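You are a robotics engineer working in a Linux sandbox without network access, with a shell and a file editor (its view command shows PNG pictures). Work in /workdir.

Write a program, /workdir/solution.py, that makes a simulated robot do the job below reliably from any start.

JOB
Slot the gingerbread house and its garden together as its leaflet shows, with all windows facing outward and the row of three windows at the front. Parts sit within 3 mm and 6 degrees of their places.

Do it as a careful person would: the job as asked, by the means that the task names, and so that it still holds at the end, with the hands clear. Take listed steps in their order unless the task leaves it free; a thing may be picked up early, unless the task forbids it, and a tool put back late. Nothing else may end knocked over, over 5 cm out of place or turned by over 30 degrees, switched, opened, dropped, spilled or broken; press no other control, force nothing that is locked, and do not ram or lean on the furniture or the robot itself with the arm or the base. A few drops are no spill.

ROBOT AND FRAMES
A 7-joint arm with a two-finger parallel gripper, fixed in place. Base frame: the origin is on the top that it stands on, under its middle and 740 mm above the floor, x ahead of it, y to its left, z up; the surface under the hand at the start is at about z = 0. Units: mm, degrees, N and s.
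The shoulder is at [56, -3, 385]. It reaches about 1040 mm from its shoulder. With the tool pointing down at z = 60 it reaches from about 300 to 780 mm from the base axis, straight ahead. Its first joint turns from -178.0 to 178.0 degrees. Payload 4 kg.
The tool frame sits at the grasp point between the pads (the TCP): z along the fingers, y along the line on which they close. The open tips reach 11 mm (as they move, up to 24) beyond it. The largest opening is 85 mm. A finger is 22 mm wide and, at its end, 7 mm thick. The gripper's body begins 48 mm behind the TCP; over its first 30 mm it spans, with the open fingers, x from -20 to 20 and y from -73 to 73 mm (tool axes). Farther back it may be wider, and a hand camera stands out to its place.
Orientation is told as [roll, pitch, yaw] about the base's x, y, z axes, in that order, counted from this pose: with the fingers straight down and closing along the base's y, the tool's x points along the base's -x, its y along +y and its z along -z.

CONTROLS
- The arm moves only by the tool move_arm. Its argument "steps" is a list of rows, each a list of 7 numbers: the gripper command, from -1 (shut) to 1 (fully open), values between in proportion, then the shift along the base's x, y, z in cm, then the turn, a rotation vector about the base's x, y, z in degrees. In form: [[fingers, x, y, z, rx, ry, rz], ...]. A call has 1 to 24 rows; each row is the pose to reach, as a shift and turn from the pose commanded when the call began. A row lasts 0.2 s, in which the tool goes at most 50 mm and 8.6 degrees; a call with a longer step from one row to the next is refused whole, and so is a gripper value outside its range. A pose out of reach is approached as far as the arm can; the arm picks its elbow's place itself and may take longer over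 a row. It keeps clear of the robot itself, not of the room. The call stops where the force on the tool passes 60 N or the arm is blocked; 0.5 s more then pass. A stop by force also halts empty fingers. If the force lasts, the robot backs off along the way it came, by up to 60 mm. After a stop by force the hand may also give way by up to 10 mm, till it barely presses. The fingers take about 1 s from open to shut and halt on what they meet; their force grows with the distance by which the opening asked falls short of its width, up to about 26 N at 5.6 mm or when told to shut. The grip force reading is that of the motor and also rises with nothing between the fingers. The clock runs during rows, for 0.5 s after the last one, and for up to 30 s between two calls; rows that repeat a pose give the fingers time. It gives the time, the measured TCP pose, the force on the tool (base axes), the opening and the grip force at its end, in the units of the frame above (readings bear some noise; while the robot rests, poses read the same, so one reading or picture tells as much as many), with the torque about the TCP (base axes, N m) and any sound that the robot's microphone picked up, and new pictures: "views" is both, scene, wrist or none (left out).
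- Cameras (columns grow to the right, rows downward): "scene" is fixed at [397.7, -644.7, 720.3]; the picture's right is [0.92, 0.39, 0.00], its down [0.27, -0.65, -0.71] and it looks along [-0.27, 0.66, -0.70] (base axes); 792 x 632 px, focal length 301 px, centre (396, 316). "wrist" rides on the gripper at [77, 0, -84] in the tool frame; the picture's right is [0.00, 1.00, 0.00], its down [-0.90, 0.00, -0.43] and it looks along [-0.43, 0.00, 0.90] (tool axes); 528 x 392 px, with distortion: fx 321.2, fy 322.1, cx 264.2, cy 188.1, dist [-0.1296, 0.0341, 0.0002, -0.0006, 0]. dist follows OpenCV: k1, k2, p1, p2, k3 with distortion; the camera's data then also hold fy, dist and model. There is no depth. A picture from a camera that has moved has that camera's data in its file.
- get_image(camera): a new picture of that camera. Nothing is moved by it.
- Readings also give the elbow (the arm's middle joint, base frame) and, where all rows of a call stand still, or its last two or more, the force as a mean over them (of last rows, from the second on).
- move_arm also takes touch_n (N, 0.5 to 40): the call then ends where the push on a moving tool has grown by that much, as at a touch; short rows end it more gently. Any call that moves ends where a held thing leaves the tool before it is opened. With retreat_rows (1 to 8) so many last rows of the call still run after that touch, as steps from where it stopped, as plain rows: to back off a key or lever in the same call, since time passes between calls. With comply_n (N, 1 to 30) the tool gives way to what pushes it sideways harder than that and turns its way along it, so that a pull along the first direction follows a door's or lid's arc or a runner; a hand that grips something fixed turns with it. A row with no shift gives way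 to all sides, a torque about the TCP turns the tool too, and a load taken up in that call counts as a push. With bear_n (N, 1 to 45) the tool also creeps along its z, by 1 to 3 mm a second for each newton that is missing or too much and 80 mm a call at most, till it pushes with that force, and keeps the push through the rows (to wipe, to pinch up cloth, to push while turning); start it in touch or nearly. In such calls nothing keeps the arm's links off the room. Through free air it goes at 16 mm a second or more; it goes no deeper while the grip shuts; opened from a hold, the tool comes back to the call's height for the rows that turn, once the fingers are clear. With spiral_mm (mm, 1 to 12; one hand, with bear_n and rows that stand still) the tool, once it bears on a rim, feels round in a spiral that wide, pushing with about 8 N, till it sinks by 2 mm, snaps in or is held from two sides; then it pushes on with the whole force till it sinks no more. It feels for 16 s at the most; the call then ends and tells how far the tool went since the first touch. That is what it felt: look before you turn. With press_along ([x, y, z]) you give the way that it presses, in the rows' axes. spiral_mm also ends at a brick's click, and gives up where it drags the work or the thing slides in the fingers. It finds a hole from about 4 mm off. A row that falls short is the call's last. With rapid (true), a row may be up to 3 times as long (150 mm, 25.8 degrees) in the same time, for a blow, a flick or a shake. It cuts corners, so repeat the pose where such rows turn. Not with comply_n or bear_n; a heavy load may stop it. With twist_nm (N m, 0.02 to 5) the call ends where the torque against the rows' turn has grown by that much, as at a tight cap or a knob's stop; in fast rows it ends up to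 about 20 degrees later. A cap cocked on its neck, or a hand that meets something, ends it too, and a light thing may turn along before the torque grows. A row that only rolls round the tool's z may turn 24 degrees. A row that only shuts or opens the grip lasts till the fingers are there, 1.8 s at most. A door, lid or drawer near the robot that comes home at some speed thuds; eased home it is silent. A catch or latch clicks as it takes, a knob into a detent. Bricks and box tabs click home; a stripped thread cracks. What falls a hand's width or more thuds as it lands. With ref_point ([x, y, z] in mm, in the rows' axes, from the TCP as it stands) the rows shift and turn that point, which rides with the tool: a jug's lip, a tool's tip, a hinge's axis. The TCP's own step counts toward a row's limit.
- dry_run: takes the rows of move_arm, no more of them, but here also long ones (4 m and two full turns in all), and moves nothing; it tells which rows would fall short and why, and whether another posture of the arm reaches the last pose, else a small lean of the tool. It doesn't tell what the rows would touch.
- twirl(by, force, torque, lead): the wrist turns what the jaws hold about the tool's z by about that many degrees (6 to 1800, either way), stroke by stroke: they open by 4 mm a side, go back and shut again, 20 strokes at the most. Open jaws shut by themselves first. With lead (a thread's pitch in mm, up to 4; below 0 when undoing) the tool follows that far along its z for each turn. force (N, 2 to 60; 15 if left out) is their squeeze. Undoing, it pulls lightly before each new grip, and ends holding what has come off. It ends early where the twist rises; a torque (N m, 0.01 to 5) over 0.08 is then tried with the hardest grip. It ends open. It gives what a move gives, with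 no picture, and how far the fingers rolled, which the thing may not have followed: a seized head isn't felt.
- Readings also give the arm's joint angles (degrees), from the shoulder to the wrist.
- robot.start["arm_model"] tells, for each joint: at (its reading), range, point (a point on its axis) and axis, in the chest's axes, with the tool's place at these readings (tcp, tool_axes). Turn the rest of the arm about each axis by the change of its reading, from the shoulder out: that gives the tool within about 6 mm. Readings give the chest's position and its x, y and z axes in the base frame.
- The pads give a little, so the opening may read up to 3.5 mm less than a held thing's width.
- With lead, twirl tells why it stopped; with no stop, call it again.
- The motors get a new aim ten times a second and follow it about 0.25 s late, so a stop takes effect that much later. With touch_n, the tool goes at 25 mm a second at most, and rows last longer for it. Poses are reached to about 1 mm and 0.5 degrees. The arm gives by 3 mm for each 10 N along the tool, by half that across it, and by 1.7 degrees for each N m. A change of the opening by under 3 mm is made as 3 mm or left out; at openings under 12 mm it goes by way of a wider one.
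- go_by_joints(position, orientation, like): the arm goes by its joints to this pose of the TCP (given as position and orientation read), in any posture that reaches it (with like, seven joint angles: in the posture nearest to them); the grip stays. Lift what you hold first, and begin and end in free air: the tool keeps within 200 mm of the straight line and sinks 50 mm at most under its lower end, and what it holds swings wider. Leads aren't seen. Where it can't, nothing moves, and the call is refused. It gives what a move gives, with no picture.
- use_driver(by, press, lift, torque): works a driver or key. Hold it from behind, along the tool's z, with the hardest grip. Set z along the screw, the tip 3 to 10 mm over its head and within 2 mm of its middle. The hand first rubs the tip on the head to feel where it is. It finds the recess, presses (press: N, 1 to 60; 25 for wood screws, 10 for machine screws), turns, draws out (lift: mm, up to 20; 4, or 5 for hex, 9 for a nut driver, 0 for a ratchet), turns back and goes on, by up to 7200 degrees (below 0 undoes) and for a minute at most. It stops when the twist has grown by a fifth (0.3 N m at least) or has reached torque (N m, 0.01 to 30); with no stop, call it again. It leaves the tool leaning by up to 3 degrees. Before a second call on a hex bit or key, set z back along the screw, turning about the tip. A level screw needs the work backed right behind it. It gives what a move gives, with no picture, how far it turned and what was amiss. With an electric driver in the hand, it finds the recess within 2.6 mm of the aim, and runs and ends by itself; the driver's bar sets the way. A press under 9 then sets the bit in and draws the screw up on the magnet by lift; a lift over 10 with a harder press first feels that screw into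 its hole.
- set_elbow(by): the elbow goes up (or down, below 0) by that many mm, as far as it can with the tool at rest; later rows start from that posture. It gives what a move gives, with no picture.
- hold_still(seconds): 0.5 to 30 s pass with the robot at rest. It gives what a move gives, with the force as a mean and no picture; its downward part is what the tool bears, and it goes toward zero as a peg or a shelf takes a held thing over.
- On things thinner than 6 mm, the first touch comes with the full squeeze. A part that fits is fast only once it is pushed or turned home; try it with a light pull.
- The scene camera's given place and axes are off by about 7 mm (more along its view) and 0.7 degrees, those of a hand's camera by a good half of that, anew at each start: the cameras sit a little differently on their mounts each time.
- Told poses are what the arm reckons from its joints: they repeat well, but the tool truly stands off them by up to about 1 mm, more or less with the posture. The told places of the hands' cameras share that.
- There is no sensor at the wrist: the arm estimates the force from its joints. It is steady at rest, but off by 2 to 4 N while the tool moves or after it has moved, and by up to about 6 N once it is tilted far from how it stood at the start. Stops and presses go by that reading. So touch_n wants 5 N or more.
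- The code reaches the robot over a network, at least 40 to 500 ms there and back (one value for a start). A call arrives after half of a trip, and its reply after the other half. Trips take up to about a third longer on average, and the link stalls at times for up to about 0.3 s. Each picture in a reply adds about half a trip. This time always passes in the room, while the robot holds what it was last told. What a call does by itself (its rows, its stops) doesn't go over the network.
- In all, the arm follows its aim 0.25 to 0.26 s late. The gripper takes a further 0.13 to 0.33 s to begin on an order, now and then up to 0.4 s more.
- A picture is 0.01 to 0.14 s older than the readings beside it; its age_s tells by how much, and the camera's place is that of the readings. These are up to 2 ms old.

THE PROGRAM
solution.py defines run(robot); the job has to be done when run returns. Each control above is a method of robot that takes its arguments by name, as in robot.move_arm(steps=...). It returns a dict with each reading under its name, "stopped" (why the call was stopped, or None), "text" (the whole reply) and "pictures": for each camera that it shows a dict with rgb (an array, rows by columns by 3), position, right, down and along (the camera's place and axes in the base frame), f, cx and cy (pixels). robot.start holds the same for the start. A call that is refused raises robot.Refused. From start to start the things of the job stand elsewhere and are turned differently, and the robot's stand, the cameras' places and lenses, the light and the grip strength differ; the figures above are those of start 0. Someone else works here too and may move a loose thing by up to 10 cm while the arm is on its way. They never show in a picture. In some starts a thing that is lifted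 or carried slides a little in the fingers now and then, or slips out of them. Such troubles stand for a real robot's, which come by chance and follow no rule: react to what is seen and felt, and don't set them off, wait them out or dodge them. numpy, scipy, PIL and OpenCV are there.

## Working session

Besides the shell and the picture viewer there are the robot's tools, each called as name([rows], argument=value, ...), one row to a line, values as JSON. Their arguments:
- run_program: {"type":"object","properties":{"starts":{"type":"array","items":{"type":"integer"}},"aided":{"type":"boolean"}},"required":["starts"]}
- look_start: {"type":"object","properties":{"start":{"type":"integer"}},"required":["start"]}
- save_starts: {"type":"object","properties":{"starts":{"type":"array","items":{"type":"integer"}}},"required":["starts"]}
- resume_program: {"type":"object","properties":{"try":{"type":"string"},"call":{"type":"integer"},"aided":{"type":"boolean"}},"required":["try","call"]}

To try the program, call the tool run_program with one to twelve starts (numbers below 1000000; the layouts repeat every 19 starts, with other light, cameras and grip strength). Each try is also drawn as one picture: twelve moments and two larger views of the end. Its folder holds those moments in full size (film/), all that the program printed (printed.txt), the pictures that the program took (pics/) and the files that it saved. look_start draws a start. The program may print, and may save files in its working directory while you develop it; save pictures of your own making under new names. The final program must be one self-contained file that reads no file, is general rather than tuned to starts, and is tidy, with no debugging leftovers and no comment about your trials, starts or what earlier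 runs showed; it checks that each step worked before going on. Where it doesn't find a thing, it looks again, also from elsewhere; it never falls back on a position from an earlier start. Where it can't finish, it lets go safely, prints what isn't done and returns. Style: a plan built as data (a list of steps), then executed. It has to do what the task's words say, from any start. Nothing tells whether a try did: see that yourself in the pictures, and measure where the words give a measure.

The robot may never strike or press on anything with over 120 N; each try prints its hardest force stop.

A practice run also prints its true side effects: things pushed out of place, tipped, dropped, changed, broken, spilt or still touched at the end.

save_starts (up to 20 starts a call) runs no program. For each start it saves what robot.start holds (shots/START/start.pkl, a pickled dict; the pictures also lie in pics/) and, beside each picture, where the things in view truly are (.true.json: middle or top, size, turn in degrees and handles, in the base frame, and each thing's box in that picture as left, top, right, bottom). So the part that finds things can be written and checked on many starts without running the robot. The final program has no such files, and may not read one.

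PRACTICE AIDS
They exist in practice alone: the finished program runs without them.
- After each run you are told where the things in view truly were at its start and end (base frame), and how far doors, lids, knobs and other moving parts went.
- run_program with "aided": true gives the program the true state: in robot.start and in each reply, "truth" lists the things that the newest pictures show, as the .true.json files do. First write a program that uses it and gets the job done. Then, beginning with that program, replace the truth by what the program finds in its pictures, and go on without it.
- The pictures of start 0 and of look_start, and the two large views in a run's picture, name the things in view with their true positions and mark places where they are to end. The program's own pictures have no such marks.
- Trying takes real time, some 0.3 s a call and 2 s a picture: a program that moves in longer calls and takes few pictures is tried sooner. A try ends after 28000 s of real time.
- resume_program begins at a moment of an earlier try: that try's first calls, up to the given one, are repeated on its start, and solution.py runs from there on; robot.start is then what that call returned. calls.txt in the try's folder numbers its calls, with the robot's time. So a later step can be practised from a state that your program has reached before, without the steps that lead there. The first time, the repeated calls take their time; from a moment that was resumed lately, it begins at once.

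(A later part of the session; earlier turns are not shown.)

```bash
cd /workdir && wc -l src/*.py && awk 'length>120 {print FILENAME": "FNR": "length}' src/*.py | wc -l && cat src/a_frames.py src/b_shapes.py src/c_vision.py
```

```text
  103 src/a_frames.py
  285 src/b_shapes.py
  106 src/c_search.py
  214 src/c_vision.py
  136 src/d_parts.py
  133 src/e_arm.py
  137 src/f_room.py
  267 src/g_scout.py
  361 src/h_builder.py
 1742 total
54
"""Slot the gingerbread house and its garden together as the leaflet shows.

Every part has a 3-D model. The models are fitted to the hand camera's pictures to find the parts,
to see how a part sits in the fingers, and to line it up with its slot. PLAN lists the steps.
Lengths are in mm and angles in degrees; a pose is a 4 x 4 matrix.
"""
from contextlib import suppress
from dataclasses import dataclass, field
from functools import cache, cached_property
from itertools import permutations, product

import cv2
import numpy as np
from scipy.ndimage import gaussian_filter1d
from scipy.optimize import least_squares
from scipy.spatial.transform import Rotation

# ---------------------------------------------------------------- poses

X, Y, Z = np.eye(3)


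def shift(*offset):
    pose = np.eye(4)
    pose[:3, 3] = np.ravel(offset)
    return pose


def turn(vector):
    pose = np.eye(4)
    pose[:3, :3] = Rotation.from_rotvec(np.array(vector, float), degrees=True).as_matrix()
    return pose


def frame(origin, x, z):
    pose = shift(origin)
    pose[:3, :3] = np.column_stack([x, np.cross(z, x), z])
    return pose


def motion(six):
    return shift(six[:3]) @ turn(six[3:])


def six_of(pose):
    return np.r_[pose[:3, 3], Rotation.from_matrix(pose[:3, :3]).as_rotvec(degrees=True)]


def inv(pose):
    return np.linalg.inv(pose)


def apply(pose, points):
    return np.asarray(points, float) @ pose[:3, :3].T + pose[:3, 3]


def unit(vectors):
    return vectors / np.maximum(np.linalg.norm(vectors, axis=-1, keepdims=True), 1e-9)


def norm(vectors):
    return np.linalg.norm(vectors, axis=-1)


def heading(vector):
    return np.degrees(np.arctan2(vector[1], vector[0]))


def angle(a, b):
    return np.degrees(np.arccos(np.clip(unit(a) @ unit(b), -1, 1)))


def blend(a, b, share):
    """The pose that lies this share of the way from a to b."""
    return a @ motion(six_of(inv(a) @ b) * share)


def covariance(spread):
    """The spread of a pose is given as six deviations (shift, then turn) or as a covariance."""
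    return np.diag(np.square(spread)) if np.ndim(spread) == 1 else spread


def about(pivot, spread):
    """The covariance, in a thing's own axes, of a spread that is told in the axes of a pivot."""
    slopes = np.array([six_of(pivot @ motion(d / 100) @ inv(pivot)) * 100 for d in np.eye(6)])
    return slopes.T @ covariance(spread) @ slopes


TOOL_DOWN = turn(180 * Y)


def tool_pose(reply):
    pose = shift(reply['position'])
    pose[:3, :3] = Rotation.from_euler('xyz', reply['orientation'], degrees=True).as_matrix()
    return pose @ TOOL_DOWN


def told_mount(reply):
    """The hand camera's pose on the tool, as the robot tells it."""
    picture = reply['pictures']['wrist']
    return motion(six_of(inv(tool_pose(reply)) @ frame(picture['position'], picture['right'], picture['along'])))


# ---------------------------------------------------------------- shapes

# Colours as ranges of hue (degrees), saturation and value.
COLOURS = dict(
    ginger=((18, 30), (.54, .95), (.12, 1)),
    crust=((-10, 32), (.15, .95), (0, 1)),
    chocolate=((12, 27), (.25, .66), (.06, .62)),
    icing=((-180, 180), (0, .17), (.45, 1)),
    piping=((-180, 180), (0, .45), (.3, 1)),
    pane=((33, 60), (.25, .9), (.45, 1)),
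    amber=((25, 52), (.12, 1), (.3, 1)),
    red=((-10, 11), (.5, 1), (.15, 1)),
    fir=((94, 125), (.4, 1), (.1, 1)),
    lime=((66, 86), (.4, 1), (.2, 1)),
    wafer=((30, 44), (.38, .75), (.15, 1)),
    cream=((30, 62), (.1, .72), (.12, 1)),
    black=((-180, 180), (0, .4), (0, .33)),
    hollow=((-180, 180), (0, 1), (0, .45)),
    shade=((-180, 180), (0, .5), (.1, .7)),
    dull=((-180, 180), (0, .3), (.1, .7)),
    wood=((34, 54), (.17, .38), (.25, 1)),
    table=((195, 225), (.25, 1), (.1, 1)),
)
COLOUR_INDEX = {name: i for i, name in enumerate(COLOURS)}
PIPING, UNKNOWN = COLOUR_INDEX['piping'], len(COLOURS)     # piping is too thin for its edges to be found
UPRIGHT = turn(90 * X)


def oblong(x0, x1, y0, y1, radius=0):
    """An anticlockwise outline, with rounded corners if asked."""
    corners = [(x1, y1), (x0, y1), (x0, y0), (x1, y0)]
    if not radius:
        return np.array(corners, float)
    inward = [(-1, -1), (1, -1), (1, 1), (-1, 1)]
    arcs = np.radians(np.linspace(0, 90, 5) + 90 * np.arange(4)[:, None])
    rims = np.stack([np.cos(arcs), np.sin(arcs)], -1)
    return (np.array(corners)[:, None] + radius * (np.array(inward)[:, None] + rims)).reshape(-1, 2)


def centred(width, depth, radius=0, x=0, y=0):
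    return oblong(x - width / 2, x + width / 2, y - depth / 2, y + depth / 2, radius)


def circle(diameter, x=0, y=0):
    around = np.linspace(0, 2 * np.pi, 32, endpoint=False)
    return np.c_[np.cos(around), np.sin(around)] * diameter / 2 + [x, y]


def mirrored(half):
    """A whole outline from its right half, given from the bottom up."""
    return np.array(half + [(-x, y) for x, y in half[::-1] if x], float)


def at_height(outline, z):
    return np.c_[outline, np.full(len(outline), z)]


def band(low, high, colour):
    return [([np.array([low[i - 1], low[i], high[i], high[i - 1]])], colour) for i in range(len(low))]


def slab(outline, z0, z1, colour, holes=(), lining=None):
    """The faces of an outline drawn out along z. A face is its loops and its colour."""
    loops = [outline] + [hole[::-1] for hole in holes]
    faces = [([at_height(loop, z1) for loop in loops], colour), ([at_height(loop, z0)[::-1] for loop in loops], colour)]
    for loop in loops:
        faces += band(at_height(loop, z0), at_height(loop, z1), colour if loop is outline else lining or colour)
    return faces


def loft(*levels):
    """The faces over a row of (outline, z, colour up to the next level)."""
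    rings = [at_height(outline, z) for outline, z, _ in levels]
    faces = [([rings[0][::-1]], levels[0][2]), ([rings[-1]], levels[-1][2])]
    for low, high, level in zip(rings, rings[1:], levels):
        faces += band(low, high, level[2])
    return faces


def lathe(*levels):
    return loft(*[(circle(diameter), z, colour) for diameter, z, colour in levels])


def patch(outline, z, colour):
    return [([at_height(outline, z)], colour)]


def pitted(outline, z0, z1, colour, holes, floor):
    """A slab with holes that are dark inside."""
    return slab(outline, z0, z1, colour, holes, 'hollow') + [face for hole in holes for face in patch(hole, floor, 'hollow')]


def moved(pose, faces):
    return [([apply(pose, loop) for loop in loops], colour) for loops, colour in faces]


def plate(half, colour, trim=()):
    """An upright plate, 8 thick, with its trim towards -y."""
    return moved(UPRIGHT, slab(mirrored(half), -4, 4, colour) + list(trim))


def window(x0, x1, z0, z1, face=4):
    return slab(oblong(x0, x1, z0, z1), face, face + .75, 'piping') + patch(oblong(x0, x1, z0, z1), face + .8, 'pane')


def bead(x0, x1, z0, z1):
    """A line of icing on both faces of a plate."""
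    return slab(oblong(x0, x1, z0, z1), -4.6, 4.6, 'piping')


class Shape:
    """Flat coloured faces, with points strewn along their edges and over their surface."""

    def __init__(self, faces):
        self.colour = np.array([COLOUR_INDEX[colour] for _, colour in faces])
        outer = [loops[0] for loops, _ in faces]
        twice_area = np.array([np.cross(loop, np.roll(loop, -1, 0)).sum(0) for loop in outer])
        self.normal, self.area = unit(twice_area), norm(twice_area) / 2
        self.origin = np.array([loop.mean(0) for loop in outer])
        first = unit(np.array([loop[1] - loop[0] for loop in outer]))
        self.axes = np.stack([first, np.cross(self.normal, first)], 1)
        self.sides = np.zeros((len(faces), max(sum(map(len, loops)) for loops, _ in faces), 2, 2), 'f4')
        edges = {}
        for f, (loops, _) in enumerate(faces):
            ends = np.concatenate([np.stack([loop, np.roll(loop, -1, 0)], 1) for loop in loops])
            self.sides[f, :len(ends)] = (ends - self.origin[f]) @ self.axes[f].T
            for a, b in np.round(ends, 3):
                edges.setdefault((tuple(b), tuple(a)), [None, None])[1] = f
                edges.setdefault((tuple(a), tuple(b)), [None, None])[0] = f
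        self.extent = np.abs(self.sides).max((1, 2))
        corners = np.concatenate(outer)
        self.low, self.high = corners.min(0), corners.max(0)
        self.middle, self.radius = (self.low + self.high) / 2, norm(self.high - self.low) / 2
        self.round = np.ptp(norm(corners[np.argsort(-norm(corners[:, :2]))[:32], :2])) < .01 and len(faces) > 90
        self._strew_edges([(a, b, f, f if g is None else g) for (a, b), (f, g) in edges.items()
                           if f is not None and (g is None or a < b) and self.colour[f] != PIPING])
        self._strew_surface()

    def _strew_edges(self, edges):
        a, b = np.array([e[0] for e in edges]), np.array([e[1] for e in edges])
        counts = np.ceil(norm(b - a) / max(1, self.radius / 100)).astype(int)
        self.edge = np.repeat(np.arange(len(edges)), counts)
        share = np.concatenate([(np.arange(n) + .5) / n for n in counts])
        self.step = ((b - a) / counts[:, None])[self.edge]
        self.point = a[self.edge] + share[:, None] * (b - a)[self.edge]
        self.beside = np.array([e[2:] for e in edges])[self.edge]
        self.rank = np.arange(len(share)) * .618034 % 1

    def _strew_surface(self):
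        random = np.random.default_rng(0)
        chance = self.extent.prod(1)
        face = random.choice(len(chance), 3000, p=chance / chance.sum())
        flat = random.uniform(-1, 1, (len(face), 2)) * self.extent[face]
        inside = self._encloses(face, flat)
        face, flat = face[inside], flat[inside]
        points = self.origin[face] + np.einsum('nk,nkj->nj', flat, self.axes[face])
        bare = self.trace(points + 500 * self.normal[face], -self.normal[face])[1] == face
        self.spot, self.spot_face = points[bare], face[bare]
        self.cloud = np.r_[self.point[self.rank < .3], self.spot[:int(self.area.sum() / 60)]]

    def _encloses(self, face, flat):
        (x0, y0), (x1, y1) = (self.sides[face] - flat[:, None, None].astype('f4')).transpose(2, 3, 0, 1)
        return (((y0 > 0) != (y1 > 0)) & ((x0 * y1 > x1 * y0) == (y1 > y0))).sum(1) % 2 == 1

    def trace(self, eye, rays):
        """How far each ray goes (in its own lengths) and which face it meets, or inf and -1."""
        eye = np.atleast_2d(eye)
        slope = rays @ self.normal.T
        reach = ((self.origin * self.normal).sum(1) - eye @ self.normal.T) / np.minimum(slope, -1e-9)
        u, v = [eye @ axis.T - (self.origin * axis).sum(1) + reach * (rays @ axis.T) for axis in self.axes.swapaxes(0, 1)]
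        ray, face = np.nonzero((slope < 0) & (reach > 0) & (abs(u) <= self.extent[:, 0]) & (abs(v) <= self.extent[:, 1]))
        inside = self._encloses(face, np.c_[u[ray, face], v[ray, face]])
        order = np.argsort(-reach[ray, face][inside])
        ray, face = ray[inside][order], face[inside][order]
        distance, met = np.full(len(rays), np.inf), np.full(len(rays), -1)
        distance[ray], met[ray] = reach[ray, face], face
        return distance, met


BASE_TOP = 24
SLOPE = 38
RACK_FLOOR, RACK_TOP = 5, 16
GROOVES = (130, 35, -55, -130)
STRIP_HOLES = (-50, 0, 50)


def base_shape():
    holes = [centred(9, 51, x=-54, y=39), centred(9, 51, x=54, y=39), centred(39, 21, x=-21, y=-25.5),
             centred(23, 9, x=26, y=-19.5), centred(21, 9, x=-82, y=-59), centred(31, 9, x=-20, y=-97),
             centred(31, 9, x=48, y=-97), circle(10, 100, -51), circle(23, 94, -93)]
    faces = pitted(centred(231.8, 229.8, 12), 12, BASE_TOP, 'ginger', holes, 12) + slab(centred(254, 254), 0, 11.5, 'dull')
    for k in range(4):
        faces += slab(centred(24.2, 11.2, x=26, y=-35.5 - 14 * k), BASE_TOP, BASE_TOP + .5, 'icing')
    return Shape(faces)


def rack_shape():
    faces = slab(centred(319, 309), 0, RACK_FLOOR, 'wood')
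    for y, side in product(GROOVES, (-9.7, 9.7)):
        faces += slab(centred(319, 9.5, y=y + side), RACK_FLOOR, RACK_TOP, 'wood')
    return Shape(faces)


def gable_shape():
    half = [(23, 0), (25, 2), (25, 11.5), (66, 11.5), (66, 55.3), (62, 61.3), (56, 61.3), (53, 57.3), (53, 36), (44, 36),
            (44, 129.5), (36.4, 135.4), (42, 142.6), (42.1, 146.1), (34.3, 152.1), (31, 151.1), (25.4, 143.8), (6, 158.8),
            (6, 177.5), (4.5, 179)]
    return Shape(plate(half, 'ginger', [face for z in range(25, 122, 16) for face in bead(-36, 36, z - .8, z + .8)]))


def wall_shape(trim):
    return Shape(plate([(47.3, 0), (49.3, 2), (49.3, 24.6), (58.9, 24.6), (58.9, 2), (60.9, 0), (73.9, 0), (73.9, 108.7)],
                       'ginger', trim))


def roof_shape():
    outline = oblong(-80, 80, -42, 29, 4)
    outline = np.r_[outline[:5], [(39, 29), (39, 38.3), (-39, 38.3), (-39, 29)], outline[5:]]
    faces = slab(outline, 0, 8, 'chocolate', [centred(10, 16, x=x) for x in (-54, 54)])
    faces += slab(oblong(-36, 36, 35.5, 39.4), 8, 9.6, 'icing')
    faces += moved(frame((0, 0, 0), Y, X), slab(np.array([(-21.4, 8), (17.5, 8), (-8.4, 26.8)]), -16, 16, 'ginger'))
    return Shape(faces + moved(shift(0, -21.4, 8) @ turn(55.3 * X), window(-11.6, 11.6, 3.3, 19.6, 0)))


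def stack_shape():
    return Shape(slab(centred(24, 28, 2), 0, 18, 'crust') + slab(centred(27.2, 31.2, 2.3), 18, 29, 'icing', [circle(12.8)], 'shade'))


def bay_shape():
    body = centred(38, 20, 1.5)
    faces = loft((centred(35, 17, .5), 0, 'crust'), (body, 1.5, 'crust'), (body, 53.5, 'icing'), (body, 55.8, 'icing'))
    return Shape(faces + moved(UPRIGHT, window(-16.5, 16.5, 21.1, 47.3, 10)))


def door_shape():
    return Shape(plate([(10, 0), (11, 1), (11, 11.5), (14, 11.5), (14, 57.4), (10, 64.7), (3.8, 67.7)], 'red',
                       [face for z0, z1 in ((17.6, 34.4), (40.5, 57.3)) for face in
                        slab(oblong(-8.4, 8.4, z0, z1), 4, 4.6, 'piping', [oblong(-7.5, 7.5, z0 + .9, z1 - .9)])]))


def railing_shape():
    half = [(14, 0), (15, 1), (15, 11.5), (24.9, 11.5), (24.9, 33.5), (20, 39.2), (15, 34.3), (10, 39.2), (5, 34.3), (0, 39.2)]
    return Shape(plate(half, 'chocolate', [face for x in range(-20, 21, 10) for face in bead(x - .8, x + .8, 13.4, 35.8)]))


def strip_shape():
    return Shape(pitted(centred(140, 40), 0, 17, 'wood', [circle(12, x) for x in STRIP_HOLES], RACK_FLOOR))


def leaflet_shape():
    return Shape(moved(shift(6 * Z) @ turn(60 * X), slab(oblong(-210, 210, 0, 297), -2, 0, 'icing')))


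SHAPES = dict(
    base=base_shape(), rack=rack_shape(), strip=strip_shape(), leaflet=leaflet_shape(), gable=gable_shape(),
    roof=roof_shape(), stack=stack_shape(), bay=bay_shape(), door=door_shape(), railing=railing_shape(),
    front_wall=wall_shape([face for x in (-32, 0, 32) for face in window(x - 11.8, x + 11.8, 69, 98.2)]
                          + slab(oblong(-46, 46, 62.8, 64.4), 4, 5.2, 'piping')),
    back_wall=wall_shape(window(-14.8, 14.8, 68.3, 96.7) + window(-31.8, 31.8, 4.6, 55.2)),
    trunk=Shape(plate([(9, 0), (10.3, 1.3), (10.3, 24.5), (24.8, 34), (26.9, 52.1), (18.8, 69.8), (6.6, 75.7), (4.7, 72.8),
                       (4.7, 42.8)], 'fir')),
    crown=Shape(plate([(4.7, 20.4), (4.7, 2), (6.7, 0), (17.8, 0), (25.6, 10.6), (26.8, 28.3), (18.8, 48.2), (6, 58)], 'lime')),
    pot=Shape(lathe((9, 0, 'wafer'), (12, 1.5, 'wafer'), (12, 28.7, 'cream'), (9, 30.2, 'cream'))
              + patch(circle(6.6), 30.3, 'chocolate')),
    pillar_box=Shape(lathe((19.4, 0, 'red'), (21.5, 1, 'red'), (21.5, 33.5, 'hollow'), (21.5, 37, 'red'), (21.5, 45.3, 'red'),
                           (24.9, 45.6, 'red'), (20, 48.6, 'red'), (13, 50.8, 'red'), (2, 52, 'red'))),
    lamp=Shape(lathe((7, 0, 'black'), (8.8, 1, 'black'), (8.8, 78.7, 'amber'), (16.9, 78.9, 'amber'), (21.9, 93.2, 'black'),
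                     (1, 100, 'black'))),
)


def fingertip(width):
    """How far the tips reach beyond the TCP at this opening."""
    return np.sqrt(57 ** 2 - (width / 2 - 5.2) ** 2) - 32.7


def hand_boxes(width):
    """The hand as boxes in the tool frame: x0, x1, y0, y1, z0, z1. The fingers come first, from their tips up."""
    tip, y = fingertip(width), width / 2
    finger = [(-11, 11, y, y + 7.5, tip - 37.5, tip), (-8, 8, y + 7, y + 15, tip - 37.5, tip - 5),
              (-16, 16, y, y + 33, tip - 53, tip - 36), (-20, 20, min(y, 18), y + 45 - .3 * y, tip - 72, tip - 52),
              (-20, 20, 0, 64 + .28 * y, -100, -48)]
    boxes = [box for x0, x1, y0, y1, z0, z1 in finger for box in ((x0, x1, y0, y1, z0, z1), (x0, x1, -y1, -y0, z0, z1))]
    return np.array(boxes + [(-60, -28, -22, 22, -127, -78), (38, 104, -19, 19, -124, -76), (30, 93, -52, 52, -183, -123),
                             (-50, 50, -50, 50, -360, -96)], float)
# ---------------------------------------------------------------- vision

def colour_maps(rgb):
    """For each colour, how well each pixel agrees with it (0 to 1)."""
    hue, saturation, value = cv2.cvtColor(cv2.GaussianBlur(rgb.astype('f4') / 255, (0, 0), .6), cv2.COLOR_RGB2HSV).transpose(2, 0, 1)
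    maps = []
    for hues, saturations, values in COLOURS.values():
        off = abs((hue - np.mean(hues) + 180) % 360 - 180) - (hues[1] - hues[0]) / 2
        error = (np.maximum(off, 0) / (3 + .6 / (saturation * value + .02))) ** 2
        error += ((saturation - np.clip(saturation, *saturations)) / .07) ** 2
        error += ((value - np.clip(value, *values)) / .07) ** 2
        maps.append(np.exp(-error / 2))
    return np.round(255 * np.array(maps)).astype('u1')


class View:
    """A picture from the hand's camera, with the tool's pose and the fingers as they were."""

    def __init__(self, reply, mount):
        picture = reply['pictures']['wrist']
        self.rgb = np.ascontiguousarray(picture['rgb'][..., :3], 'u1')
        self.size = np.array(self.rgb.shape[1::-1])
        self.lens = np.array([[picture['f'], 0, picture['cx']], [0, picture['fy'], picture['cy']], [0, 0, 1]], float)
        self.distortion = np.array(picture['dist'], float)
        self.tool = tool_pose(reply)
        self.camera = self.tool @ mount
        self.maps = colour_maps(self.rgb)
        self.free = self._free_of_fingers(reply['width'])

    def _free_of_fingers(self, width):
        free = np.zeros(self.rgb.shape[:2], 'u1')
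        free[4:-4, 4:-4] = 1
        for box in hand_boxes(width)[:8]:
            corners = apply(self.tool, list(product(*box.reshape(3, 2))))
            pairs = np.linspace(corners[:, None], corners[None], 4).reshape(-1, 3)
            cv2.fillConvexPoly(free, cv2.convexHull(np.round(self.project(pairs)).astype('i4')), 0)
        return free > 0

    def project(self, points):
        local = (points - self.camera[:3, 3]) @ self.camera[:3, :3]
        flat = local[..., :2] / np.maximum(local[..., 2:], 1e-3)
        square = np.minimum((flat ** 2).sum(-1, keepdims=True), 2)
        k1, k2, p1, p2, k3 = self.distortion
        flat = flat * (1 + square * (k1 + square * (k2 + square * k3)) + 2 * np.clip(flat, -2, 2) @ [[p2], [p1]])
        return (flat + square * [p2, p1]) * np.diag(self.lens)[:2] + self.lens[:2, 2]

    def rays(self, pixels):
        flat = cv2.undistortPoints(np.array(pixels, float).reshape(-1, 1, 2), self.lens, self.distortion)[:, 0]
        return unit(np.c_[flat, np.ones(len(flat))]) @ self.camera[:3, :3].T

    def cell(self, pixels):
        columns_rows = np.clip(np.round(pixels), 0, self.size - 1).astype(int)
        return columns_rows[..., 1], columns_rows[..., 0]

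    def shows(self, pixels):
        return self.free[self.cell(pixels)]

    def agreement(self, colour, pixels):
        return self.maps[(colour, *self.cell(pixels))] / np.float32(255)

    def trace(self, rays, scene):
        """What the rays would meet among the (shape, pose) pairs: distance, which pair, colour and normal."""
        eye, count = self.camera[:3, 3], len(rays)
        distance, which, colour, normal = np.full(count, np.inf), np.full(count, -1), np.full(count, UNKNOWN), 0 * rays
        for i, (shape, pose) in enumerate(scene):
            near = np.flatnonzero(norm(np.cross(rays, apply(pose, shape.middle) - eye)) < shape.radius)
            if len(near):
                reach, face = shape.trace(apply(inv(pose), eye), rays[near] @ pose[:3, :3])
                first = reach < distance[near]
                near, face = near[first], face[first]
                distance[near], which[near], colour[near] = reach[first], i, shape.colour[face]
                normal[near] = shape.normal[face] @ pose[:3, :3].T
        return distance, which, colour, normal


@dataclass
class Fit:
    pose: np.ndarray
    edges: float = 0            # share of the edges due in the pictures that are there
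    colours: float = 0          # share of the surface that has its colour
    count: int = 0              # edge points due in the pictures
    spread: np.ndarray = None   # covariance of the pose, in the thing's own axes

    @property
    def quality(self):
        return self.edges ** 1.5 * self.colours ** .5 * min(1, self.count / 16)


def due_edges(view, shape, pose, others):
    """Edge points that the picture should show.

    Gives their index, pixel and direction across; for both sides the colour and slope; and which way is outward.
    """
    eye = view.camera[:3, 3]
    facing = ((apply(inv(pose), eye) - shape.origin) * shape.normal).sum(1)[shape.beside] > 0
    normals, colours = shape.normal[shape.beside] @ pose[:3, :3].T, shape.colour[shape.beside]
    marked = (normals.prod(1).sum(1) < .82) | (colours[:, 0] != colours[:, 1]) | (shape.beside[:, 0] == shape.beside[:, 1])
    points = apply(pose, shape.point)
    pixels = view.project(points)
    along = view.project(apply(pose, shape.point + shape.step)) - pixels
    index = np.flatnonzero(facing.any(1) & (marked | ~facing.all(1)) & (shape.rank < norm(along) / 3) & view.shows(pixels))
    index = index[np.argsort(shape.rank[index] / norm(along[index]))[:700]]
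    if not len(index):
        return None
    pixels, across = pixels[index], unit(along[index]) @ [[0, -1], [1, 0]]
    sides = pixels + 1.3 * np.array([across, -across])
    rays = np.r_[unit(points[index] - eye), view.rays(sides)]
    distance, which, colour, normal = [a.reshape(3, len(index), *a.shape[1:]) for a in view.trace(rays, [(shape, pose)] + others)]
    colour, normal = np.where(colour[1:] == PIPING, UNKNOWN, colour[1:]), normal[1:]
    own = (colour == colours[index].T) & ((normal * normals[index].swapaxes(0, 1)).sum(2) > .9)
    crease = facing[index].all(1) & (shape.beside[index, 0] != shape.beside[index, 1])
    plain = np.where(crease, own.all(0), ((colour == colours[index].T) & facing[index].T).any(0))
    contrast = (colour[0] != colour[1]) | (normal.prod(0).sum(1) < .82)
    keep = plain & contrast & (distance[0] > norm(points[index] - eye) - .4) & view.shows(sides).all(0)
    outward = (which[2] == 0) * 1. - (which[1] == 0)
    return (index[keep], pixels[keep], across[keep], colour[:, keep], normal[:, keep, 2], outward[keep]) if keep.any() else None


def find_edges(view, pixels, across, colour, upward, span):
    """The best few steps in the picture across each edge point: their offsets and how well they fit."""
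    offsets = np.arange(-span - 2, span + 2.1, .5)
    line = pixels[:, None] + offsets[:, None] * across[:, None]
    lanes = [(line + k * (across @ [[0, 1], [-1, 0]])[:, None]).astype('f4') for k in (-.8, .8)]
    profile = np.mean([cv2.remap(view.rgb, lane, None, cv2.INTER_CUBIC, borderMode=cv2.BORDER_REPLICATE) for lane in lanes], 0)
    gradient = gaussian_filter1d(profile, 1.4, axis=1, order=1, mode='nearest') * 2
    strength = norm(gradient)
    before, here, after = strength[:, 3:-5], strength[:, 4:-4], strength[:, 5:-3]
    line, weight = line[:, 4:-4], here ** 2 / (here ** 2 + 8 ** 2) * (here > before) * (here >= after)
    for side, sign in ((0, 1), (1, -1)):
        known = (colour[side] != UNKNOWN)[:, None]
        expected = np.minimum(colour[side], colour[1 - side]) if not known.all() else colour[side]
        expected = np.where(known, colour[side][:, None], expected[:, None])
        agreement = np.max([view.agreement(expected, line + sign * k * across[:, None]) for k in (1.5, 3)], 0)
        weight *= np.where(known, .06 + .94 * agreement, 1 - .6 * agreement)
    brighter = gradient[:, 4:-4].sum(2) * np.where(colour[0] == colour[1], np.round(upward[0] - upward[1]), 0)[:, None]
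    weight *= np.where(brighter < 0, .15, 1) * (.4 + .6 * here / (here.max(1, keepdims=True) + 1e-6)) * view.shows(line)
    peak = offsets[4:-4] + .25 * np.clip((before - after) / np.minimum(before - 2 * here + after, -1e-6), -1, 1)
    best = np.argsort(-weight, 1)[:, :3]
    return np.take_along_axis(peak, best, 1), np.take_along_axis(weight, best, 1)


def colour_share(views, shape, pose, others):
    """How well the pictures show the shape's colours. A small patch of colour counts for more than its size."""
    points, colour = apply(pose, shape.spot[:600]), shape.colour[shape.spot_face[:600]]
    area, agreed = np.zeros((2, UNKNOWN))
    for view in views:
        sight, pixels = points - view.camera[:3, 3], view.project(points)
        distance, _, _, normal = view.trace(unit(sight), [(shape, pose)] + others)
        weight = view.shows(pixels) * (abs(distance - norm(sight)) < .1) * (normal * unit(sight)).sum(1) ** 2
        area += np.bincount(colour, weight, UNKNOWN)
        agreed += np.bincount(colour, weight * view.agreement(colour, pixels), UNKNOWN)
    boost = (area + .15 * area.sum() + 1) ** -.5
    return float(agreed @ boost / (area @ boost + 1e-6))


def trim_contrast(view, shape, pose):
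    """How many times brighter the picture is where the shape's front has its raised trim than beside it."""
    spots = shape.spot[shape.normal[shape.spot_face, 1] < -.9]
    green = view.rgb[view.cell(view.project(apply(pose, spots)))][:, 1]
    trim = spots[:, 1] < np.percentile(spots[:, 1], 80) - .2
    return np.median(green[trim]) / (np.median(green[~trim]) + 1)


def fit(views, shape, start, spread, others=(), spans=(8, 3), prior=None, riders=(), play=None):
    """Move a shape till its edges lie on those in the pictures.

    spread is how far it may be from the prior pose (or the start): six deviations or a covariance, in its own axes.
    Wide spans (pixels) heed the outline alone. A seventh unknown lets blur widen or narrow it a little.
    riders are (shape, pose) pairs that move with it as one body.
    With play, a covariance, each edge counts for the quality by how far it would move within that.
    """
    others, pose = list(others), start
    prior = start if prior is None else prior
    stiffness = np.eye(7) / .25 ** 2
    stiffness[:6, :6] = np.linalg.inv(covariance(spread))
    for span in spans:
        found, bodies = [], [(shape, pose)] + [(rider, pose @ inv(start) @ place) for rider, place in riders]
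        for view, (body, place) in product(views, bodies):
            due = due_edges(view, body, place, others + [other for other in bodies if other[1] is not place])
            if due:
                index, pixels, across, colour, upward, outward = due
                points = apply(inv(pose) @ place, body.point[index])
                slopes = [((view.project(apply(pose @ motion(d), points)) - pixels) * across).sum(1) * 100 for d in np.eye(6) / 100]
                scale = view.lens[0, 0] / norm(apply(pose, points) - view.camera[:3, 3])
                shared = np.bincount(body.edge[index])[body.edge[index]] / 2 + .5
                variance = .2 ** 2 + shared * (.1 ** 2 + (.08 * scale) ** 2)
                found.append((np.column_stack(slopes + [outward]), variance, (.3 + (colour[0] != colour[1])) / shared ** .5,
                              *find_edges(view, pixels, across, colour, upward, span)))
        if not found:
            return Fit(start)
        slopes, variance, worth, offsets, weights = [np.concatenate(column) for column in zip(*found)]
        weights *= (slopes[:, 6:] != 0) | (span < 10)
        pull, step = stiffness @ np.r_[six_of(inv(pose) @ prior), 0], np.zeros(7)
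        for width in np.geomspace(span / 2, .5, 14):
            miss = offsets - (slopes @ step)[:, None]
            belief = weights / (1 + (miss / width) ** 2 / 3) ** 3
            belief /= belief.sum(1, keepdims=True) + .06
            information = slopes.T @ (slopes * (belief.sum(1) / variance)[:, None]) + stiffness
            step = np.linalg.solve(information, slopes.T @ ((belief * offsets).sum(1) / variance) + pull)
        pose = pose @ motion(step[:6])
    there = np.minimum(1, 3 * (weights * (abs(offsets - (slopes @ step)[:, None]) < 1.2)).max(1))
    if play is not None:
        worth *= norm(slopes[:, :6] @ np.linalg.cholesky(play))
    return Fit(pose, float(np.average(there, weights=worth)), colour_share(views, shape, pose, others),
               len(there), np.linalg.inv(information)[:6, :6])


def hunt(views, shape, pose, spread, others, play=None):
    """The best of many fits that begin here and there within the spread."""
    steps = np.random.default_rng(0).normal(size=(16, 6)) * np.linspace(0, 1.2, 16)[:, None]
    return max((fit(views, shape, pose @ motion(np.linalg.cholesky(covariance(spread)) @ step), spread, others, (10, 4, 2), pose, play=play)
                for step in steps), key=lambda found: found.quality)
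```

```bash
cd /workdir && cat src/c_search.py src/d_parts.py
```

```text
# ---------------------------------------------------------------- finding things

def spin(points, yaws):
    """Points turned about the vertical, for many turns at once."""
    cos, sin = np.cos(np.radians(yaws)), np.sin(np.radians(yaws))
    x, y, z = np.moveaxis(points, -1, 0)
    return np.stack(np.broadcast_arrays(cos * x - sin * y, sin * x + cos * y, z), -1)


def place_of(pose):
    return np.r_[pose[:2, 3], heading(pose[:3, 0])]


def has_fallen(pose):
    return angle(pose[:3, 2], Z) > 60


def way_up(pose):
    """The direction in which a part that rests so is lifted."""
    return Z if has_fallen(pose) else pose[:3, 2]


class Finder:
    """Looks for a shape that rests in a given way, by its colours. A place is x, y and yaw.

    For each way of looking at the shape it keeps some points on it and some just outside its outline.
    """

    SIGHTS = np.concatenate([spin(np.array([np.sin(lean), 0, np.cos(lean)]), np.linspace(0, 360, count, endpoint=False))
                             for lean, count in ((0, 1), (.35, 6), (.7, 12), (1.05, 12))])
    INSIDE, OUTSIDE = 40, 24

    def __init__(self, shape, rest, floor=0, on_table=True):
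        self.shape, self.rest, self.on_table = shape, rest, on_table
        self.random = np.random.default_rng(0)
        rim = self.random.permutation(len(shape.point))[:700]
        around = shape.point[rim] + ((5 if on_table else 2.5) + shape.radius / 80) * unit(shape.normal[shape.beside[rim]].sum(1))
        points = np.r_[shape.spot[:500], around]
        colours = shape.colour[np.r_[shape.spot_face[:500], shape.beside[rim, 0]]]
        outside, above = np.arange(len(points)) >= len(points) - len(rim), apply(rest, points)[:, 2] > floor
        chosen = []
        for sight in self.SIGHTS @ rest[:3, :3]:
            distance = shape.trace(points + 500 * sight, np.tile(-sight, (len(points), 1)))[0]
            seen = np.flatnonzero(~outside & above & (abs(distance - 500) < .1))
            chance = np.bincount(colours[seen])[colours[seen]] ** -.4 * (shape.normal[shape.spot_face[seen]] @ sight) ** 2
            chosen.append(np.r_[self.random.choice(seen, self.INSIDE, p=chance / chance.sum()),
                                np.resize(np.flatnonzero(outside & above & (distance == np.inf)), self.OUTSIDE)])
        self.points, self.colour = apply(rest, points)[np.array(chosen)].astype('f4'), colours[np.array(chosen)]
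        self.middle = apply(rest, shape.middle)

    def likeness(self, views, places):
        """How well the pictures suit each place: the shape's own colours within its outline, others around it."""
        origins, inside = at_height(places[:, :2], 0), np.arange(self.INSIDE + self.OUTSIDE) < self.INSIDE
        groups = np.c_[inside, ~inside].astype('f4')
        agreed, counted = np.zeros((2, len(places), 2))
        for view in views:
            near = np.flatnonzero((abs(view.project(origins + self.middle[2] * Z) / view.size - .5) < .55).all(1))
            sight = ((spin(view.camera[:3, 3] - origins[near], -places[near, 2]) - self.middle) @ self.SIGHTS.T).argmax(1)
            pixels = view.project(spin(self.points[sight], places[near, 2:]) + origins[near, None])
            shown, agreement = view.shows(pixels), abs(~inside - view.agreement(self.colour[sight], pixels))
            if self.on_table:
                table = view.agreement(COLOUR_INDEX['table'], pixels[:, ~inside])
                at_edge = np.clip(3 * table.mean(1, keepdims=True), .25, .8)    # the floor may show beside it
                agreement[:, ~inside] = np.maximum(table, at_edge * agreement[:, ~inside])
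            agreed[near] += (agreement * shown) @ groups
            counted[near] += shown @ groups
        return (((agreed + 1.5) / (counted + 6)) ** (.6, .9 if self.on_table else .35)).prod(1)

    def guesses(self, view, allowed):
        """Likely places from one picture, found by putting points of the shape on pixels of their colour."""
        points, colours = self.points[:, :self.INSIDE].reshape(-1, 3), self.colour[:, :self.INSIDE].ravel()
        places, eye = [np.zeros((0, 3))], view.camera[:3, 3]
        to_table = cv2.distanceTransform((view.maps[COLOUR_INDEX['table']] < 128).astype('u1'), cv2.DIST_L2, 3)
        usable = view.free & ((to_table < self.shape.radius * view.lens[0, 0] / eye[2]) | (not self.on_table))
        for colour in np.unique(colours):
            mask = (view.maps[colour] > 127) & usable
            if mask.any():
                _, blobs, stats, _ = cv2.connectedComponentsWithStats(mask.astype('u1'))
                chance = (stats[blobs[mask], cv2.CC_STAT_AREA] + 10.) ** -.6
                count = int(min(8 * chance.sum() + 1, 2500))
                rays = view.rays(self.random.choice(np.argwhere(mask)[:, ::-1], count, p=chance / chance.sum()))
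                yaws = self.random.uniform(-180, 180, count)
                anchors = spin(self.random.choice(points[colours == colour], count), yaws)
                spots = eye + rays * (anchors[:, 2:] - eye[2]) / np.minimum(rays[:, 2:], -.05) - anchors
                places.append(np.c_[spots[:, :2], yaws])
        places = np.concatenate(places)
        return self.sift([view], places[allowed(places[:, :2])], 20)

    def sift(self, views, places, count):
        """The best of these places, no two of them alike."""
        places, best = places[np.argsort(-self.likeness(views, places))], []
        while len(places) and len(best) < count:
            best.append(places[0])
            apart, turned = norm(places[:, :2] - places[0, :2]), abs((places[:, 2] - places[0, 2] + 180) % 360 - 180)
            places = places[(apart > 8 + self.shape.radius / 4) | ((turned > 40) & (has_fallen(self.rest) or not self.shape.round))]
        return np.reshape(best, (-1, 3))

    def best(self, views, places, keep, roam=1.):
        """The likeliest poses at or around these places."""
        size = roam * np.array([2 + self.shape.radius / 15] * 2 + [12])
        for count, scale in ((48, 1), (36, .7), (26, .5), (18, .3), (16, .2), (14, .1)):
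            places = self.sift(views, places, count)
            places = np.concatenate([places] + [places + self.random.normal(size=places.shape) * size * scale for _ in range(14)])
        return [shift(x, y, 0) @ turn(yaw * Z) @ self.rest for x, y, yaw in self.sift(views, places, keep)]


# ---------------------------------------------------------------- the parts and the plan

@dataclass(eq=False)
class Hold:
    """A way to hold a part, in the part's own axes."""
    point: tuple            # where the lowest corners of the pads come
    across: np.ndarray      # the line on which the fingers close
    width: float
    bite: float             # how far the opening asked lies under the width: little, since biscuits dent
    tilts: range = range(-40, 51, 10)
    play: float = 8         # how much wider the fingers are opened
    hover: float = 65       # how far above its grasp the tool stops to look
    force: float = 1.1      # the least grip force that keeps it from turning
    depth: float = None     # for a part that lies on its side: how far the pads reach past its axis towards the table

    @property
    def opening(self):
        return self.width + self.play

    def grasp(self, side, tilt):
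        """The tool's pose on the part. With a tilt above 0 the camera goes down."""
        lean = frame((0, 0, 0), side * np.cross(Z, self.across), -Z) @ turn(-tilt * Y)
        below, beside = 11 * abs(lean[2, [0, 2]])
        onward = (self.depth - beside if self.depth else 0) * unit(lean[:3, 2] * (1, 1, 0))
        return shift(self.point + below * Z + onward) @ lean @ shift(-fingertip(self.width) * Z)


@dataclass
class Kind:
    holds: list = field(default_factory=list)
    likeness: int = 1       # in how many turns about its upright axis it looks the same
    holder: str = None      # what it stands in, if not on the table
    squarish: bool = False  # whether it can be mistaken for itself turned by a quarter
    trims: tuple = ()       # where only the trim tells its front from its back: the kinds that share its outline
    raising: list = ()      # the holds by which it can be stood up after a fall
    lies: float = 90        # how far it is tilted where it lies


def by_faces(height, x=0, **options):
    return Hold((x, 0, height), Y, 8, .7, **options)


def aslant(height, width, depth, across=X):
    """A hold on a fallen part. With the tool about half way between its top and its side, it can also stand."""
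    return Hold((0, 0, height), across, width, .8, (-90, -65, -55, -45, 35, 45, 70, 90), depth=depth)


WALLS = ('back_wall', 'front_wall')
KINDS = dict(
    base=Kind(), rack=Kind(), strip=Kind(likeness=2), leaflet=Kind(),
    bay=Kind([Hold((0, 0, 35), Y, 20, .9), Hold((0, 0, 35), X, 38, .9)], trims=('bay',),
             raising=[aslant(18, 38, 8), aslant(18, 20, 17, Y)]),
    door=Kind([by_faces(46)], 1, 'rack', trims=('door',), raising=[aslant(22, 28, 2.4)]),
    gable=Kind([by_faces(143)], 2, 'rack'),
    back_wall=Kind([by_faces(86)], 1, 'rack', trims=WALLS),
    front_wall=Kind([by_faces(86)], 1, 'rack', trims=WALLS),
    roof=Kind([Hold((0, -5, 10.5), X, 32, .9, hover=45, force=1.35)]),
    stack=Kind([Hold((0, 0, 13), X, 27, .9), Hold((0, 0, 15), Y, 31, .9)], 2, squarish=True,
               raising=[aslant(10, 27, 12), aslant(10, 31, 11, Y)], lies=85),
    pot=Kind([Hold((0, 0, 16), X, 12, .8)], 16, raising=[aslant(4, 12, 4.2)]),
    trunk=Kind([by_faces(49)], 2, 'rack', raising=[aslant(33, 53.5, 2.4)]),
    crown=Kind([by_faces(29, 18)], 2, 'rack', raising=[aslant(13, 53.4, 2.4)]),
    railing=Kind([by_faces(22, tilts=range(-10, 21, 10))], 2, 'rack', raising=[aslant(13, 49.8, 2.8)]),
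    pillar_box=Kind([Hold((0, 0, 31), X, 23.4, 1.3)], 16, raising=[aslant(10, 21.8, 9)], lies=88),
    lamp=Kind([Hold((0, 0, 79), X, 20.5, 3.5, range(-20, 21, 10), 10)], 16, 'strip', raising=[aslant(38, 9, 6)], lies=86),
)

# Where things can stand in their holders, and how high these reach.
SLOTS = dict(rack=[shift(x, y, RACK_FLOOR) @ turn(yaw * Z) for yaw in (0, 180) for y in GROOVES for x in range(-140, 141, 4)],
             strip=[shift(x, 0, RACK_FLOOR) for x in STRIP_HOLES])


@dataclass
class Step:
    """One part to put in. Its seat is told on the base, whose front is towards -y; the rest is told from the seat."""
    name: str
    kind: str
    seat: np.ndarray
    hosts: tuple = ()       # the earlier parts that carry it; without any, the base does
    marks: tuple = (14.3, 7.5)      # heights: the gate, where it is lined up, then those where its entry is checked
    way: tuple = ((0, 0, 45),)    # the points by which it comes to the gate
    span: float = 10        # how far its tabs or slots reach along x
    lean: float = 0         # how far it leans to the front as it goes in
    snug: float = 0         # if it sticks in its seat: the height below which it is in, to be pressed home from above

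    @property
    def approach(self):
        return self.way + ((0, 0, self.marks[0]),)

    @property
    def leaning(self):
        return shift(11.5 * Z) @ turn(self.lean * X) @ shift(-11.5 * Z)


def on_base(x, y, z, yaw=0):
    return shift(x, y, z) @ turn(yaw * Z)


def wall_step(name, kind, yaw):
    return Step(name, kind, on_base(0, 39, BASE_TOP, yaw) @ shift(-48 * Y), GABLES, (52.5, 44, 27, 19),
                ((0, -8, 140), (0, -4, 66)), 54)


def roof_step(name, yaw):
    seat = on_base(0, 39, 12.5, yaw) @ shift(0, -30.65, 139.25) @ turn(SLOPE * X)
    return Step(name, 'roof', seat, GABLES, way=((0, -4, 45),), span=54)


def railing_step(name, x):
    """A railing goes in leaning a little, which keeps the hand off the eaves."""
    return Step(name, 'railing', on_base(x, -97, 12.5), way=((0, -12, 60), (0, -2, 26)), span=15, lean=2.5)


GABLES = ('left gable', 'right gable')
PLAN = [
    Step('bay window', 'bay', on_base(-21, -25.5, 12), span=19),
    Step('door', 'door', on_base(26, -19.5, 12.5)),
    Step('left gable', 'gable', on_base(-54, 39, 12.5, 90), way=((0, 0, 75),), span=25),
    Step('right gable', 'gable', on_base(54, 39, 12.5, 90), way=((0, 0, 75),), span=25),
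    wall_step('back wall', 'back_wall', 180),
    wall_step('front wall', 'front_wall', 0),
    roof_step('back roof', 180),
    roof_step('front roof', 0),
    Step('left stack', 'stack', on_base(-54, 39, 177.6), ('left gable',), (16.5, 9.5), span=6),
    Step('right stack', 'stack', on_base(54, 39, 177.6), ('right gable',), (16.5, 9.5), span=6),
    Step('left pot', 'pot', on_base(-54, 39, 195.6), ('left stack',), (13.5, 6), span=0),
    Step('right pot', 'pot', on_base(54, 39, 195.6), ('right stack',), (13.5, 6), span=0),
    Step('trunk', 'trunk', on_base(-82, -59, 12), way=((-20, -20, 70), (0, 0, 34))),
    Step('crown', 'crown', on_base(-82, -59, 35.3, 90), ('trunk',), (55, 46, 22, 14), ((-15, 0, 75),), 4),
    railing_step('left railing', -20),
    railing_step('right railing', 48),
    Step('pillar box', 'pillar_box', on_base(94, -93, 12), span=0),
    Step('lamp post', 'lamp', on_base(100, -51, 12), span=0, snug=10),
]
```

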